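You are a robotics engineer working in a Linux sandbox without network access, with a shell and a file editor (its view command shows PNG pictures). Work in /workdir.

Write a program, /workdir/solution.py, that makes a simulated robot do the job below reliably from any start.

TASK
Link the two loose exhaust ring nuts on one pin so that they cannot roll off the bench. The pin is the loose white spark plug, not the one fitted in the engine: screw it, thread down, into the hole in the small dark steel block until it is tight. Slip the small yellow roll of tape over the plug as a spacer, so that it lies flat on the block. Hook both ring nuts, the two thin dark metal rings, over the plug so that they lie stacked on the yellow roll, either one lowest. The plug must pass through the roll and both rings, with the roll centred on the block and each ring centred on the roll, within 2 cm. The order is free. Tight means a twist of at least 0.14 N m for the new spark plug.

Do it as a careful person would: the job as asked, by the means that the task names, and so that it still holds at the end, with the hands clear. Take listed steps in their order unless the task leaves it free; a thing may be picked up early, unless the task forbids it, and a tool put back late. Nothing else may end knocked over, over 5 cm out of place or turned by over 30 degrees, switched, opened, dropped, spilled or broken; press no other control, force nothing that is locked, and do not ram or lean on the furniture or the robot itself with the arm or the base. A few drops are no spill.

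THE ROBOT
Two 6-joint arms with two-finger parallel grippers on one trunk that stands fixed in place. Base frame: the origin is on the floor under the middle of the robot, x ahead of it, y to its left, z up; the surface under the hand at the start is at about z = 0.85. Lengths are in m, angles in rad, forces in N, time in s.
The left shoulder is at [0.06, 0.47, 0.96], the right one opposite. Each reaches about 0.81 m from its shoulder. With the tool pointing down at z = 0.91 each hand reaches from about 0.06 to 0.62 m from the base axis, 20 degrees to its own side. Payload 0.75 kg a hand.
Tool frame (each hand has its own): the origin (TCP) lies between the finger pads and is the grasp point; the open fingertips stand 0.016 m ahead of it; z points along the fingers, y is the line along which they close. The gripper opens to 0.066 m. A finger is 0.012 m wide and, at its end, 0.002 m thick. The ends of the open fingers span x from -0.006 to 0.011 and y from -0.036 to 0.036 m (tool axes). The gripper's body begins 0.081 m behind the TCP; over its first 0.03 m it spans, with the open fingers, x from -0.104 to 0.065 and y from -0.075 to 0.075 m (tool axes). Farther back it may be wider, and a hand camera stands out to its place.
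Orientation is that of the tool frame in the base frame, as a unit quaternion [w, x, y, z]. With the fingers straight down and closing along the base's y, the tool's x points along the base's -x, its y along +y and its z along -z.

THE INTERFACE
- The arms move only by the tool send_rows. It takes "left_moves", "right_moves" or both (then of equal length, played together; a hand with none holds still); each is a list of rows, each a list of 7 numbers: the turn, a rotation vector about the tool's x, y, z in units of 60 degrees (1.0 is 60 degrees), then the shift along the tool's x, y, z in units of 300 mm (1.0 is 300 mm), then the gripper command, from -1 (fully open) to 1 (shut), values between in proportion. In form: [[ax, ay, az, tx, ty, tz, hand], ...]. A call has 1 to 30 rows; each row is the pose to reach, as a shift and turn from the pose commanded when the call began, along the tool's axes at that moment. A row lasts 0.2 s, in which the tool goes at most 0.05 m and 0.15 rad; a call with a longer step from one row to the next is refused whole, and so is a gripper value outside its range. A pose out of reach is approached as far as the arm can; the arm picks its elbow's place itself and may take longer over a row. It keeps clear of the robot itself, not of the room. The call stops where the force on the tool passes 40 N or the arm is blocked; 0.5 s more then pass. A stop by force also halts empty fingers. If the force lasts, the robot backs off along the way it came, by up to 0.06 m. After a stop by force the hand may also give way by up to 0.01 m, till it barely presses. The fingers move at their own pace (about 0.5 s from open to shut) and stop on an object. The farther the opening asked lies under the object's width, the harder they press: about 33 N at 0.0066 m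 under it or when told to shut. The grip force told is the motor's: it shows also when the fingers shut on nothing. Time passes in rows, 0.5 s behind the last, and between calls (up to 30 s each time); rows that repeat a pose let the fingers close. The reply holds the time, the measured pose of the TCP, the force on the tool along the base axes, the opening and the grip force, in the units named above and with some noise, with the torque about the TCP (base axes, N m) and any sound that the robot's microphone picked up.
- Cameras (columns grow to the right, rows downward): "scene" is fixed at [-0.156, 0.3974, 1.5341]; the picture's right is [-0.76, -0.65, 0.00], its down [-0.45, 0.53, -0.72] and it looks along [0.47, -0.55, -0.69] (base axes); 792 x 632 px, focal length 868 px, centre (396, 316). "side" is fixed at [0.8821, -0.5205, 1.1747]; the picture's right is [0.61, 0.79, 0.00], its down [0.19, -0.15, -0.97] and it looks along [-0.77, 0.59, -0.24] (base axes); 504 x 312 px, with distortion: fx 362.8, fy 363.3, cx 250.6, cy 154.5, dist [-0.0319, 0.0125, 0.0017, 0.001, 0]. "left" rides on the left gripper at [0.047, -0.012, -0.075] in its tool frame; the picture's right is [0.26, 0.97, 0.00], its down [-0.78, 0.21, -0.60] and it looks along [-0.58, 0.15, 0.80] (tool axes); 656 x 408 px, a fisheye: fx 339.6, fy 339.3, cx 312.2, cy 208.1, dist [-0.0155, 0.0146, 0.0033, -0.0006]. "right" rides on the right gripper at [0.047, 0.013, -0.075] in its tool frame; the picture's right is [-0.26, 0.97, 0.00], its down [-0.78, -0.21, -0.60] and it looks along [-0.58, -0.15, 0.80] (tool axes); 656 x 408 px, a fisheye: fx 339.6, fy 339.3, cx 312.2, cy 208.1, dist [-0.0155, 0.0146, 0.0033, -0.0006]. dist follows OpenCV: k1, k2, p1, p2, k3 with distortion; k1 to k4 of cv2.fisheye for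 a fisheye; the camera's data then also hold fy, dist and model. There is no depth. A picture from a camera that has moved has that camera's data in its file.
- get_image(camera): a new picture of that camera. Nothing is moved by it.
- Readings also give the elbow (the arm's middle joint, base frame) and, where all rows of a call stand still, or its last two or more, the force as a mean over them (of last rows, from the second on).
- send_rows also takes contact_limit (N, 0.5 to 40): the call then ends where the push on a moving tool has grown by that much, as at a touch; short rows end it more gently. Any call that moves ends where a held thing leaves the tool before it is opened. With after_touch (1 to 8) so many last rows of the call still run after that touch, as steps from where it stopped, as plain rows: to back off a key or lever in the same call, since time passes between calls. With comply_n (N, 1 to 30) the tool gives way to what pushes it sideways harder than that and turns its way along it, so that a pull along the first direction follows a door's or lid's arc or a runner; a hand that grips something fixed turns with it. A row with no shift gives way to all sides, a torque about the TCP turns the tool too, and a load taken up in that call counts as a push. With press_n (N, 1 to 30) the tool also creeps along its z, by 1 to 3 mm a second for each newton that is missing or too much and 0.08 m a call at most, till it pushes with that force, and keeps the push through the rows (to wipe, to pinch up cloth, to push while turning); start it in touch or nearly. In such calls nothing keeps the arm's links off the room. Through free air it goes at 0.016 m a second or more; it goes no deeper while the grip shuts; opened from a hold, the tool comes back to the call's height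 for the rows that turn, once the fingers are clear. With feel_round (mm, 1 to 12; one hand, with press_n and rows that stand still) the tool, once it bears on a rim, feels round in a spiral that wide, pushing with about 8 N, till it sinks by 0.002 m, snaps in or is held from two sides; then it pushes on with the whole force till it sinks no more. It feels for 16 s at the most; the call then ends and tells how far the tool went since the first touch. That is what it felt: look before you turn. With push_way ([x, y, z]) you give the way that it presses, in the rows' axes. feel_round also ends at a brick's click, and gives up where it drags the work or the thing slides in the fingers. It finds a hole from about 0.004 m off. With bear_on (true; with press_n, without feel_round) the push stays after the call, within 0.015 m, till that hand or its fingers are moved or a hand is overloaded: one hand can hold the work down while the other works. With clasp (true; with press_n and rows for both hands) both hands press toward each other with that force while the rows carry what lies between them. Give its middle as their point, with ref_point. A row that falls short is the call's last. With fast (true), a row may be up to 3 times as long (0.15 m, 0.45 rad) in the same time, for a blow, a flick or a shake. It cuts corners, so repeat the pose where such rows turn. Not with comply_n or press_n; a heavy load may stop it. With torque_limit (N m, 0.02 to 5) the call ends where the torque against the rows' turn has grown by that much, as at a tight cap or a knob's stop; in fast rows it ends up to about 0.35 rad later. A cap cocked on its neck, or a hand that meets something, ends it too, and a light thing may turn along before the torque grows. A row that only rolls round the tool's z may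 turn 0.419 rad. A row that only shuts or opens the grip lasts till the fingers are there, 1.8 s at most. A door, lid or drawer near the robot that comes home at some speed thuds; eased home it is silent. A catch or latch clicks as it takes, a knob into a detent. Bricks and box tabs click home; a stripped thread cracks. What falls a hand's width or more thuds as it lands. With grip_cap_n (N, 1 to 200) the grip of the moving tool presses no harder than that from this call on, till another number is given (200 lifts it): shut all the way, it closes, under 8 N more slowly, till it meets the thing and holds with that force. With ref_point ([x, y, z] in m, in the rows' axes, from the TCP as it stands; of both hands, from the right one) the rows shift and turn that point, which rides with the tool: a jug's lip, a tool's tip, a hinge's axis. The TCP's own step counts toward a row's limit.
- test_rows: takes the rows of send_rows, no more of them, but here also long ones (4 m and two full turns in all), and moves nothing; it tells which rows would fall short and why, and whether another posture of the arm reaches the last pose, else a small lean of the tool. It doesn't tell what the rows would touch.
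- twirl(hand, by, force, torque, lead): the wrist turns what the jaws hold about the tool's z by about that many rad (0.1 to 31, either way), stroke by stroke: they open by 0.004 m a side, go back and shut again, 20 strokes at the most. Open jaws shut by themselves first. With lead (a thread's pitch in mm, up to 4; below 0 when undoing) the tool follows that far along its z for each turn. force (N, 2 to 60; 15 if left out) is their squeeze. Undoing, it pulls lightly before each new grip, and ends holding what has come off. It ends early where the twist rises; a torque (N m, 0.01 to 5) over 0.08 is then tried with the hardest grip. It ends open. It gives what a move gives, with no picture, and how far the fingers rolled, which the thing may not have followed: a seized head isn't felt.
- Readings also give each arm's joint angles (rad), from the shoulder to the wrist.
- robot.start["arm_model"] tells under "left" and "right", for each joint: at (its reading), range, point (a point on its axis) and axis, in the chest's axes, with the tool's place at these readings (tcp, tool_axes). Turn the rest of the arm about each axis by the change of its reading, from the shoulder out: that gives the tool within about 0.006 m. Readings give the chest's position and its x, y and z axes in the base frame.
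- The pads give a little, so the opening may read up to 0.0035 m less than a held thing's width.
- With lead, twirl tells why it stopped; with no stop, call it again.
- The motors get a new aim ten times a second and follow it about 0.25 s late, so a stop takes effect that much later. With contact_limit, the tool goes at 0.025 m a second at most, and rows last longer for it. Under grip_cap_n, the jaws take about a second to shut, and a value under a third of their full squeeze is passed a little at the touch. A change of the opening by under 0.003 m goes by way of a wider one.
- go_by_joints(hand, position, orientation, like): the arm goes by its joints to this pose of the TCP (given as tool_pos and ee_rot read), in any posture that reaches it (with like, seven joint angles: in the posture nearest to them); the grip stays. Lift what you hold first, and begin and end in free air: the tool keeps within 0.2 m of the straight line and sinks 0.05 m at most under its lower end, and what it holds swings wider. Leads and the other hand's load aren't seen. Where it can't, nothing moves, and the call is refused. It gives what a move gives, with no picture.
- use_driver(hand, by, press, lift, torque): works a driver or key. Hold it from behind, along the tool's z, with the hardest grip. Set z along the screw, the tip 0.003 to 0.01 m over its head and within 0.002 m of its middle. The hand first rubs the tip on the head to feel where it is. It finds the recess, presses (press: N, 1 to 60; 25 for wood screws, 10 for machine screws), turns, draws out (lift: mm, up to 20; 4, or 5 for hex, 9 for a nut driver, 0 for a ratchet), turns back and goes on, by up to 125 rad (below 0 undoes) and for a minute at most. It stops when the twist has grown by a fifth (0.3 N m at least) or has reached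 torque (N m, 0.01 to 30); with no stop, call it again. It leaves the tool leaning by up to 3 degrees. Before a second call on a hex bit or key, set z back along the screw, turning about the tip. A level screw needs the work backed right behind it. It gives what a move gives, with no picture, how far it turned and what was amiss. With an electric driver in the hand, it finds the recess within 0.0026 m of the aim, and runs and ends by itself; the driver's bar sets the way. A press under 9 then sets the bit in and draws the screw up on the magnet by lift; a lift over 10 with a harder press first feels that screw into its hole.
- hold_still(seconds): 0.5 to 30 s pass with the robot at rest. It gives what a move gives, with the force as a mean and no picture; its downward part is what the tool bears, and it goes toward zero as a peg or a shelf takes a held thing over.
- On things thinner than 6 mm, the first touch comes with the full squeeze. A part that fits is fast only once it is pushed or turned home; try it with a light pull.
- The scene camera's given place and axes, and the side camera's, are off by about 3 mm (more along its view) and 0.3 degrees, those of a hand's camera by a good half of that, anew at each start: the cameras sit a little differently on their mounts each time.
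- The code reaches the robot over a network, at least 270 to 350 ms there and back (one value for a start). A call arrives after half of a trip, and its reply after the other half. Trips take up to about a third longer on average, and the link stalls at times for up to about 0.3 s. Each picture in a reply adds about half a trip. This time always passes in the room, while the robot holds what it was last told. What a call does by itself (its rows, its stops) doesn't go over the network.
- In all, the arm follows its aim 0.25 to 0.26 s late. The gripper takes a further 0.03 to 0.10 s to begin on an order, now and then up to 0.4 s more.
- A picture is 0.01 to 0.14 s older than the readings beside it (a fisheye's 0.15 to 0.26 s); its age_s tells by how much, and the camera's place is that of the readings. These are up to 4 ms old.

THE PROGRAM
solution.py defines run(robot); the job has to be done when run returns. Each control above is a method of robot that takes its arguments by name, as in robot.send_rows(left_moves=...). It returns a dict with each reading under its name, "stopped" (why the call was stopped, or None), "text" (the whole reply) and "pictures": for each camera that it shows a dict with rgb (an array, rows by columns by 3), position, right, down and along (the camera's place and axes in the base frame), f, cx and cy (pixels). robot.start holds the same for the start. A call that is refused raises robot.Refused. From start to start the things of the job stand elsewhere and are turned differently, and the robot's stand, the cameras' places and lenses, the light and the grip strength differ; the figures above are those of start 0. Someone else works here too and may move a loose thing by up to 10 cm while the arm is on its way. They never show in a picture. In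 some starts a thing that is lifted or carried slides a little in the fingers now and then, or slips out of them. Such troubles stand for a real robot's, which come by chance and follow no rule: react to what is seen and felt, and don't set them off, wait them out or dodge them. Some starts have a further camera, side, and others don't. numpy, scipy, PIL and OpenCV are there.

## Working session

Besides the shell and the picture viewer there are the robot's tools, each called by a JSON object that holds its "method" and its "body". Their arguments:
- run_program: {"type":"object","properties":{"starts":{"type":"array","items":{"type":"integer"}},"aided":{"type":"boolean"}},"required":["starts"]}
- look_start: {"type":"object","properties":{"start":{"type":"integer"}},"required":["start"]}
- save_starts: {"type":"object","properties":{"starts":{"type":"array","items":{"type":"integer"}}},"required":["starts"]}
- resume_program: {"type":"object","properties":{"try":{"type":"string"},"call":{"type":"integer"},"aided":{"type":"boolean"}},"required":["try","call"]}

Start 0 reads:
t: 0.0
left_tool_pos: [0.2807, 0.0732, 1.0986]
left_ee_rot: [-0.003, 0.001, 1.0, 0.005]
left_wrist_force: [1.1, 0.9, -0.3]
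left_wrist_torque: [0.01, 0.0, 0.0]
left_finger_gap: 0.066
left_grasp_force: 0.1
left_joint angles: [1.063, 0.386, 0.0, 0.906, 0.002, 1.862, 1.061]
left_elbow: [0.1419, 0.323, 1.216]
right_tool_pos: [0.2641, -0.1201, 1.1187]
right_ee_rot: [-0.002, 0.0, 1.0, -0.005]
right_wrist_force: [0.3, -0.3, 0.0]
right_wrist_torque: [0.03, 0.02, 0.01]
right_finger_gap: 0.066
right_grasp_force: 0.1
right_joint angles: [1.044, 0.197, 0.0, 1.119, -0.002, 1.838, 1.042]
right_elbow: [0.1191, -0.3692, 1.243]
chest position: [0.0001, -0.0001, 0.9601]
chest axes: [[1.0, -0.0002, 0.0], [0.0002, 1.0, 0.0], [0.0, 0.0, 1.0]]
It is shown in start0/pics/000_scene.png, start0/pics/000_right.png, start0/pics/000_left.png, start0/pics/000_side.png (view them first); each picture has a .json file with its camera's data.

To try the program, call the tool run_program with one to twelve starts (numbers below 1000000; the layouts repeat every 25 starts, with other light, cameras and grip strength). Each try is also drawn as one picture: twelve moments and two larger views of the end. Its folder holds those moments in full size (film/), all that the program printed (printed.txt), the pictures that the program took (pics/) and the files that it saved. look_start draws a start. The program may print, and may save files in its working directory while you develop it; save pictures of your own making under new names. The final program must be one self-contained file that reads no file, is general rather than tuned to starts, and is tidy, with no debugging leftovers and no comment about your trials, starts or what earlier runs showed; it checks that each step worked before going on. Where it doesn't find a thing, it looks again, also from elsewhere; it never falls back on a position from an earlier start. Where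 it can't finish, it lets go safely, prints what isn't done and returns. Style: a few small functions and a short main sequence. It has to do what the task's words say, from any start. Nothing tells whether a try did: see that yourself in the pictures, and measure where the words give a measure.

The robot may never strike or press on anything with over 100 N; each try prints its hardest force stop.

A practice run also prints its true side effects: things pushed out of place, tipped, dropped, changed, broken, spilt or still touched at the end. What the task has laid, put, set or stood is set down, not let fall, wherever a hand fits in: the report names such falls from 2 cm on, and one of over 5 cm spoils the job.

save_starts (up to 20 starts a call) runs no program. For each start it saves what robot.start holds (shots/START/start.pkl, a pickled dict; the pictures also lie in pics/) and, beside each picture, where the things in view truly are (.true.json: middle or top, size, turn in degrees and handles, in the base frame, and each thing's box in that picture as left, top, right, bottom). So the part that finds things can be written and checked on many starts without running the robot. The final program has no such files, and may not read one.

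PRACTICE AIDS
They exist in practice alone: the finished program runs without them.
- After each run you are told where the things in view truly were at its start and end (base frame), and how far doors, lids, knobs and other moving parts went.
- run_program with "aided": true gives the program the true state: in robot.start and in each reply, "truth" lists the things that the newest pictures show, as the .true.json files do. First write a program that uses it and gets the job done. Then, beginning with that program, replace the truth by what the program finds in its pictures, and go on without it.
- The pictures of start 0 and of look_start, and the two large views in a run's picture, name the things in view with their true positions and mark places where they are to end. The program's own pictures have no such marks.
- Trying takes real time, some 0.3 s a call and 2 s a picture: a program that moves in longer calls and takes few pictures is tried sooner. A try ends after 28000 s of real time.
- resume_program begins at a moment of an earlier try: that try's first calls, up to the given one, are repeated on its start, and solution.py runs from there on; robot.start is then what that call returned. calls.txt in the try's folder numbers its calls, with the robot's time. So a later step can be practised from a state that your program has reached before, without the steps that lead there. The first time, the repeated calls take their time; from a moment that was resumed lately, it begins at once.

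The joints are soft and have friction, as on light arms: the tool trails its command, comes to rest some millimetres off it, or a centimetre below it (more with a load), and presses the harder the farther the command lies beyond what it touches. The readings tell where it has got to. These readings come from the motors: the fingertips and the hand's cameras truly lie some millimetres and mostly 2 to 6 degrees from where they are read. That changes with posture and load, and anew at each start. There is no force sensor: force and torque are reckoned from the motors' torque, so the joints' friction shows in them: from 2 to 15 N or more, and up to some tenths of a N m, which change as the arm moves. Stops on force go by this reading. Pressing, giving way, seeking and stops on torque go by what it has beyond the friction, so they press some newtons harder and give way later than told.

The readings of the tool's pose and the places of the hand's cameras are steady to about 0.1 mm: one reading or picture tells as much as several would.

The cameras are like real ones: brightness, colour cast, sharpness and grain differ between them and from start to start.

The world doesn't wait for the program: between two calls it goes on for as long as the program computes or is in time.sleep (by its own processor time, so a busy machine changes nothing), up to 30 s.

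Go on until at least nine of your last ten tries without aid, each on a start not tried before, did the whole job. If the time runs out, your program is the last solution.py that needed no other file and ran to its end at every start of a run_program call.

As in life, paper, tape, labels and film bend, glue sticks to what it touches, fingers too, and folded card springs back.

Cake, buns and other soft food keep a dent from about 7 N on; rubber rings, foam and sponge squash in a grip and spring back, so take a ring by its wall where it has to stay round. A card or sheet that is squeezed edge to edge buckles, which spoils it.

```bash
cd /workdir; ls -laR . | head -50; nproc; free -g; python3 -c "import cv2, scipy, numpy; print(cv2.__version__, scipy.__version__, numpy.__version__)"; pip list 2>/dev/null
```

```text
.:
total 16
drwxr-xr-x  4 agent agent 4096 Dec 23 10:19 .
drwxr-xr-x 22 root  root  4096 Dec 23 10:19 ..
drwxr-xr-x  2 agent agent 4096 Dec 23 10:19 pics
drwxr-xr-x  3 agent agent 4096 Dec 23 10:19 start0

./pics:
total 8
drwxr-xr-x 2 agent agent 4096 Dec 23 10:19 .
drwxr-xr-x 4 agent agent 4096 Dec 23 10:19 ..

./start0:
total 12
drwxr-xr-x 3 agent agent 4096 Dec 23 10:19 .
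drwxr-xr-x 4 agent agent 4096 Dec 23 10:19 ..
drwxr-xr-x 2 agent agent 4096 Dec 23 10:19 pics

./start0/pics:
total 1804
drwxr-xr-x 2 agent agent   4096 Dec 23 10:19 .
drwxr-xr-x 3 agent agent   4096 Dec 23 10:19 ..
-rw-r--r-- 1 agent agent    272 Jan  1  1970 000_left.json
-rw-r--r-- 1 agent agent 424513 Jan  1  1970 000_left.png
-rw-r--r-- 1 agent agent    276 Jan  1  1970 000_right.json
-rw-r--r-- 1 agent agent 361281 Jan  1  1970 000_right.png
-rw-r--r-- 1 agent agent    198 Jan  1  1970 000_scene.json
-rw-r--r-- 1 agent agent 749966 Jan  1  1970 000_scene.png
-rw-r--r-- 1 agent agent    275 Jan  1  1970 000_side.json
-rw-r--r-- 1 agent agent 278091 Jan  1  1970 000_side.png
2
               total        used        free      shared  buff/cache   available
Mem:               3           0           3           0           0           3
Swap:              0           0           0
4.12.0 1.16.1 2.3.5
```

View /workdir/start0/pics/000_scene.png

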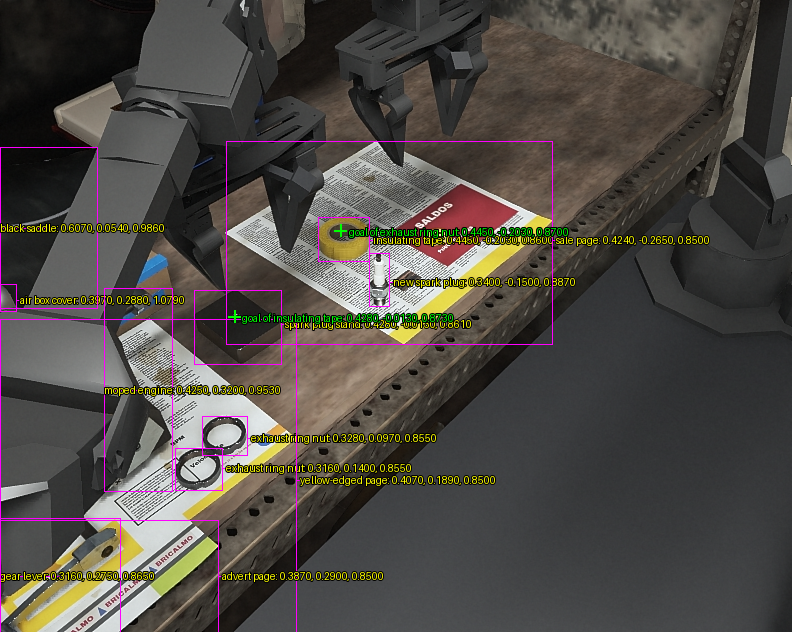

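View /workdir/start0/pics/000_right.png

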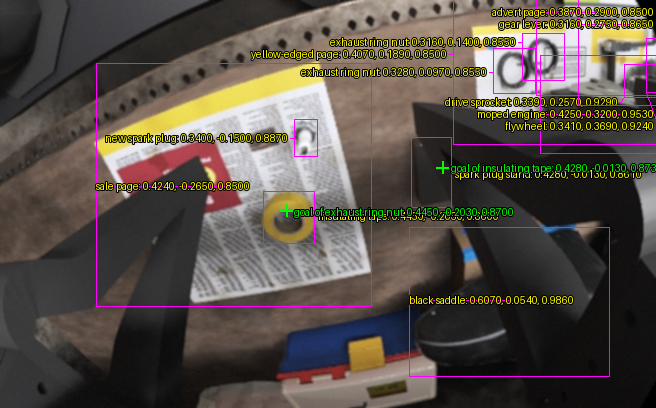

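View /workdir/start0/pics/000_left.png

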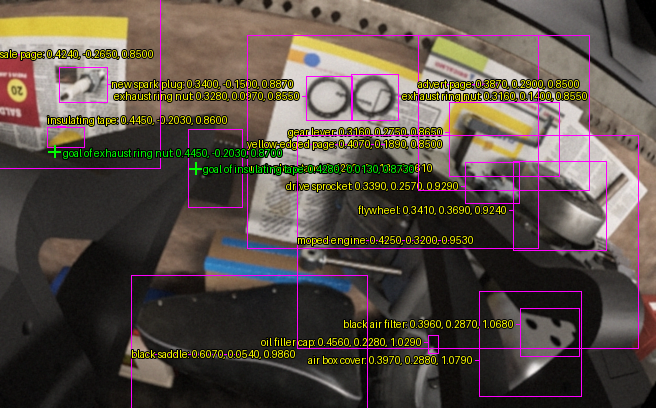

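View /workdir/start0/pics/000_side.png

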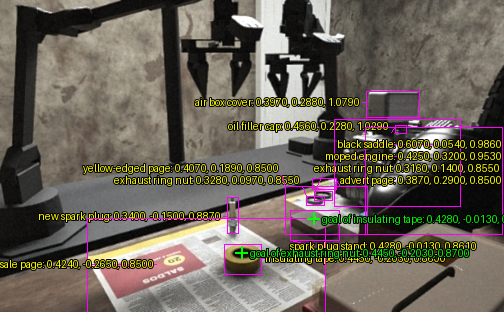

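{"method": "save_starts", "body": {"starts": [0,1,2,3,4,5,6,7,8,9,10,11,12,13,14,15,16,17,18,19]}}

```text
shots/0: start.pkl, pics/000_scene.true.json, pics/000_right.true.json, pics/000_left.true.json, pics/000_side.true.json
shots/1: start.pkl, pics/000_scene.true.json, pics/000_right.true.json, pics/000_left.true.json, pics/000_side.true.json
shots/2: start.pkl, pics/000_scene.true.json, pics/000_right.true.json, pics/000_left.true.json, pics/000_side.true.json
shots/3: start.pkl, pics/000_scene.true.json, pics/000_right.true.json, pics/000_left.true.json, pics/000_side.true.json
shots/4: start.pkl, pics/000_scene.true.json, pics/000_right.true.json, pics/000_left.true.json, pics/000_side.true.json
shots/5: start.pkl, pics/000_scene.true.json, pics/000_right.true.json, pics/000_left.true.json, pics/000_side.true.json
shots/6: start.pkl, pics/000_scene.true.json, pics/000_right.true.json, pics/000_left.true.json, pics/000_side.true.json
shots/7: start.pkl, pics/000_scene.true.json, pics/000_right.true.json, pics/000_left.true.json, pics/000_side.true.json
shots/8: start.pkl, pics/000_scene.true.json, pics/000_right.true.json, pics/000_left.true.json, pics/000_side.true.json
shots/9: start.pkl, pics/000_scene.true.json, pics/000_right.true.json, pics/000_left.true.json, pics/000_side.true.json
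shots/10: start.pkl, pics/000_scene.true.json, pics/000_right.true.json, pics/000_left.true.json, pics/000_side.true.json
shots/11: start.pkl, pics/000_scene.true.json, pics/000_right.true.json, pics/000_left.true.json, pics/000_side.true.json
shots/12: start.pkl, pics/000_scene.true.json, pics/000_right.true.json, pics/000_left.true.json, pics/000_side.true.json
shots/13: start.pkl, pics/000_scene.true.json, pics/000_right.true.json, pics/000_left.true.json, pics/000_side.true.json
shots/14: start.pkl, pics/000_scene.true.json, pics/000_right.true.json, pics/000_left.true.json, pics/000_side.true.json
shots/15: start.pkl, pics/000_scene.true.json, pics/000_right.true.json, pics/000_left.true.json, pics/000_side.true.json
shots/16: start.pkl, pics/000_scene.true.json, pics/000_right.true.json, pics/000_left.true.json, pics/000_side.true.json
shots/17: start.pkl, pics/000_scene.true.json, pics/000_right.true.json, pics/000_left.true.json, pics/000_side.true.json
shots/18: start.pkl, pics/000_scene.true.json, pics/000_right.true.json, pics/000_left.true.json, pics/000_side.true.json
shots/19: start.pkl, pics/000_scene.true.json, pics/000_right.true.json, pics/000_left.true.json, pics/000_side.true.json
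```

```bash
cd /workdir; cat start0/pics/*.json; ls shots shots/0 shots/0/pics; cat shots/0/pics/*scene*.true.json
```

```text
{"position": [0.2353, 0.0611, 1.1737], "right": [-0.255, 0.9669, 0.011], "down": [0.7795, 0.1988, 0.594], "along": [0.5722, 0.1601, -0.8044], "f": 339.6, "cx": 312.2, "cy": 208.1, "fy": 339.3, "dist": [-0.0155, 0.0146, 0.0033, -0.0006], "model": "fisheye", "age_s": 0.234}{"position": [0.2168, -0.1066, 1.1954], "right": [0.2549, 0.9669, -0.0108], "down": [0.7774, -0.1983, 0.597], "along": [0.575, -0.1605, -0.8022], "f": 339.6, "cx": 312.2, "cy": 208.1, "fy": 339.3, "dist": [-0.0155, 0.0146, 0.0033, -0.0006], "model": "fisheye", "age_s": 0.227}{"position": [-0.156, 0.3974, 1.5341], "right": [-0.7618, -0.6478, 0.0], "down": [-0.4478, 0.5266, -0.7226], "along": [0.4681, -0.5505, -0.6913], "f": 868.2, "cx": 396.0, "cy": 316.0, "age_s": 0.02}{"position": [0.8821, -0.5205, 1.1747], "right": [0.6081, 0.7939, 0.0], "down": [0.1942, -0.1488, -0.9696], "along": [-0.7698, 0.5896, -0.2447], "f": 362.8, "cx": 250.6, "cy": 154.5, "fy": 363.3, "dist": [-0.0319, 0.0125, 0.0017, 0.001, 0], "model": "radial", "age_s": 0.038}shots:
0
1
10
11
12
13
14
15
16
17
18
19
2
3
4
5
6
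7
8
9

shots/0:
pics
start.pkl

shots/0/pics:
000_left.json
000_left.png
000_left.true.json
000_right.json
000_right.png
000_right.true.json
000_scene.json
000_scene.png
000_scene.true.json
000_side.json
000_side.png
000_side.true.json
{"time_s": 0.0, "things": [{"name": "spark plug stand", "centre": [0.428, -0.013, 0.861], "size": [0.08, 0.06, 0.022], "yaw": 177.0, "tilt": 0, "foot_top_z": [0.85, 0.872], "box": [194, 290, 281, 364]}, {"name": "insulating tape", "centre": [0.445, -0.203, 0.86], "size": [0.062, 0.062, 0.019], "yaw": -161.0, "tilt": 0, "foot_top_z": [0.85, 0.869], "box": [318, 217, 369, 261]}, {"name": "exhaust ring nut", "centre": [0.328, 0.097, 0.855], "size": [0.043, 0.043, 0.008], "yaw": 167.0, "tilt": 0, "foot_top_z": [0.85, 0.859], "box": [202, 416, 247, 455]}, {"name": "exhaust ring nut", "centre": [0.316, 0.14, 0.855], "size": [0.043, 0.043, 0.008], "yaw": 142.0, "tilt": 0, "foot_top_z": [0.85, 0.859], "box": [175, 448, 222, 490]}, {"name": "oil filler cap", "centre": [0.456, 0.228, 1.029], "size": [0.024, 0.024, 0.021], "yaw": -90.0, "tilt": 1, "foot_top_z": [1.018, 1.04]}, {"name": "air box cover", "centre": [0.397, 0.288, 1.079], "size": [0.14, 0.058, 0.058], "yaw": -91.0, "tilt": 4, "foot_top_z": [1.046, 1.113], "box": [0, 284, 16, 311]}, {"name": "black air filter", "centre": [0.396, 0.287, 1.068], "size": [0.122, 0.044, 0.054], "yaw": -91.0, "tilt": 4, "foot_top_z": [1.037, 1.099]}, {"name": "new spark plug", "centre": [0.34, -0.15, 0.887], "size": [0.023, 0.02, 0.074], "yaw": -90.0, "tilt": 0, "foot_top_z": [0.85, 0.924], "box": [369, 253, 389, 306]}, {"name": "drive sprocket", "centre": [0.339, 0.257, 0.929], "handles": [[0.338, 0.257, 0.929]], "moves": "turns", "axis": [-1.0, 0.02, -0.05], "pivot": [0.338, 0.257, 0.929], "now": 0.0, "shut_open":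 [0.0, 360.0]}, {"name": "yellow-edged page", "centre": [0.407, 0.189, 0.85], "corners": [[0.54, 0.327, 0.85], [0.29, 0.341, 0.85], [0.274, 0.051, 0.85], [0.523, 0.037, 0.85]], "top_z": 0.851, "own_corners": [[0.29, 0.341, 0.85], [0.274, 0.051, 0.85], [0.523, 0.037, 0.85], [0.54, 0.327, 0.85]], "lies_open": 1.0, "box": [0, 319, 296, 632]}, {"name": "gear lever", "centre": [0.316, 0.275, 0.865], "handles": [[0.286, 0.347, 0.864]], "moves": "turns", "axis": [1.0, -0.02, 0.05], "pivot": [0.371, 0.25, 0.865], "now": -0.0, "shut_open": [0.0, 24.0], "box": [0, 518, 120, 632]}, {"name": "moped engine", "centre": [0.425, 0.32, 0.953], "size": [0.462, 0.165, 0.209], "yaw": -90.0, "tilt": 1, "foot_top_z": [0.847, 1.06], "box": [104, 288, 172, 491]}, {"name": "sale page", "centre": [0.424, -0.265, 0.85], "corners": [[0.571, -0.413, 0.85], [0.576, -0.123, 0.85], [0.276, -0.118, 0.85], [0.272, -0.407, 0.854]], "top_z": 0.854, "own_corners": [[0.276, -0.118, 0.85], [0.272, -0.407, 0.854], [0.571, -0.413, 0.85], [0.576, -0.123, 0.85]], "lies_open": 1.0, "box": [226, 141, 552, 344]}, {"name": "advert page", "centre": [0.387, 0.29, 0.85], "corners": [[0.536, 0.397, 0.85], [0.246, 0.408, 0.85], [0.239, 0.183, 0.853], [0.528, 0.173, 0.85]], "top_z": 0.853, "own_corners": [[0.246, 0.408, 0.85], [0.239, 0.183, 0.853], [0.528, 0.173, 0.85], [0.536, 0.397, 0.85]], "lies_open": 1.0, "box": [0, 520, 218, 632]}, {"name": "flywheel", "centre": [0.341, 0.369, 0.924], "handles": [[0.337, 0.369, 0.923]], "moves": "turns", "axis": [-1.0, 0.02, -0.05], "pivot": [0.341, 0.369, 0.924], "now": 0.4, "shut_open": [0.0, 360.0]}, {"name": "black saddle", "centre": [0.607, 0.054, 0.986], "size": [0.275, 0.159, 0.148], "yaw": -90.0, "tilt": 0, "foot_top_z": [0.912, 1.06], "box": [0, 147, 97, 308]}]}
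```

{"method": "save_starts", "body": {"starts": [20,21,22,23,24,25,26,27,28,29,30,31,32,33,34,35,36,37,38,39]}}

```text
shots/20: start.pkl, pics/000_scene.true.json, pics/000_right.true.json, pics/000_left.true.json, pics/000_side.true.json
shots/21: start.pkl, pics/000_scene.true.json, pics/000_right.true.json, pics/000_left.true.json, pics/000_side.true.json
shots/22: start.pkl, pics/000_scene.true.json, pics/000_right.true.json, pics/000_left.true.json, pics/000_side.true.json
shots/23: start.pkl, pics/000_scene.true.json, pics/000_right.true.json, pics/000_left.true.json, pics/000_side.true.json
shots/24: start.pkl, pics/000_scene.true.json, pics/000_right.true.json, pics/000_left.true.json, pics/000_side.true.json
shots/25: start.pkl, pics/000_scene.true.json, pics/000_right.true.json, pics/000_left.true.json, pics/000_side.true.json
shots/26: start.pkl, pics/000_scene.true.json, pics/000_right.true.json, pics/000_left.true.json, pics/000_side.true.json
shots/27: start.pkl, pics/000_scene.true.json, pics/000_right.true.json, pics/000_left.true.json, pics/000_side.true.json
shots/28: start.pkl, pics/000_scene.true.json, pics/000_right.true.json, pics/000_left.true.json, pics/000_side.true.json
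shots/29: start.pkl, pics/000_scene.true.json, pics/000_right.true.json, pics/000_left.true.json, pics/000_side.true.json
shots/30: start.pkl, pics/000_scene.true.json, pics/000_right.true.json, pics/000_left.true.json, pics/000_side.true.json
shots/31: start.pkl, pics/000_scene.true.json, pics/000_right.true.json, pics/000_left.true.json, pics/000_side.true.json
shots/32: start.pkl, pics/000_scene.true.json, pics/000_right.true.json, pics/000_left.true.json, pics/000_side.true.json
shots/33: start.pkl, pics/000_scene.true.json, pics/000_right.true.json, pics/000_left.true.json, pics/000_side.true.json
shots/34: start.pkl, pics/000_scene.true.json, pics/000_right.true.json, pics/000_left.true.json, pics/000_side.true.json
shots/35: start.pkl, pics/000_scene.true.json, pics/000_right.true.json, pics/000_left.true.json, pics/000_side.true.json
shots/36: start.pkl, pics/000_scene.true.json, pics/000_right.true.json, pics/000_left.true.json, pics/000_side.true.json
shots/37: start.pkl, pics/000_scene.true.json, pics/000_right.true.json, pics/000_left.true.json, pics/000_side.true.json
shots/38: start.pkl, pics/000_scene.true.json, pics/000_right.true.json, pics/000_left.true.json, pics/000_side.true.json
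shots/39: start.pkl, pics/000_scene.true.json, pics/000_right.true.json, pics/000_left.true.json, pics/000_side.true.json
```

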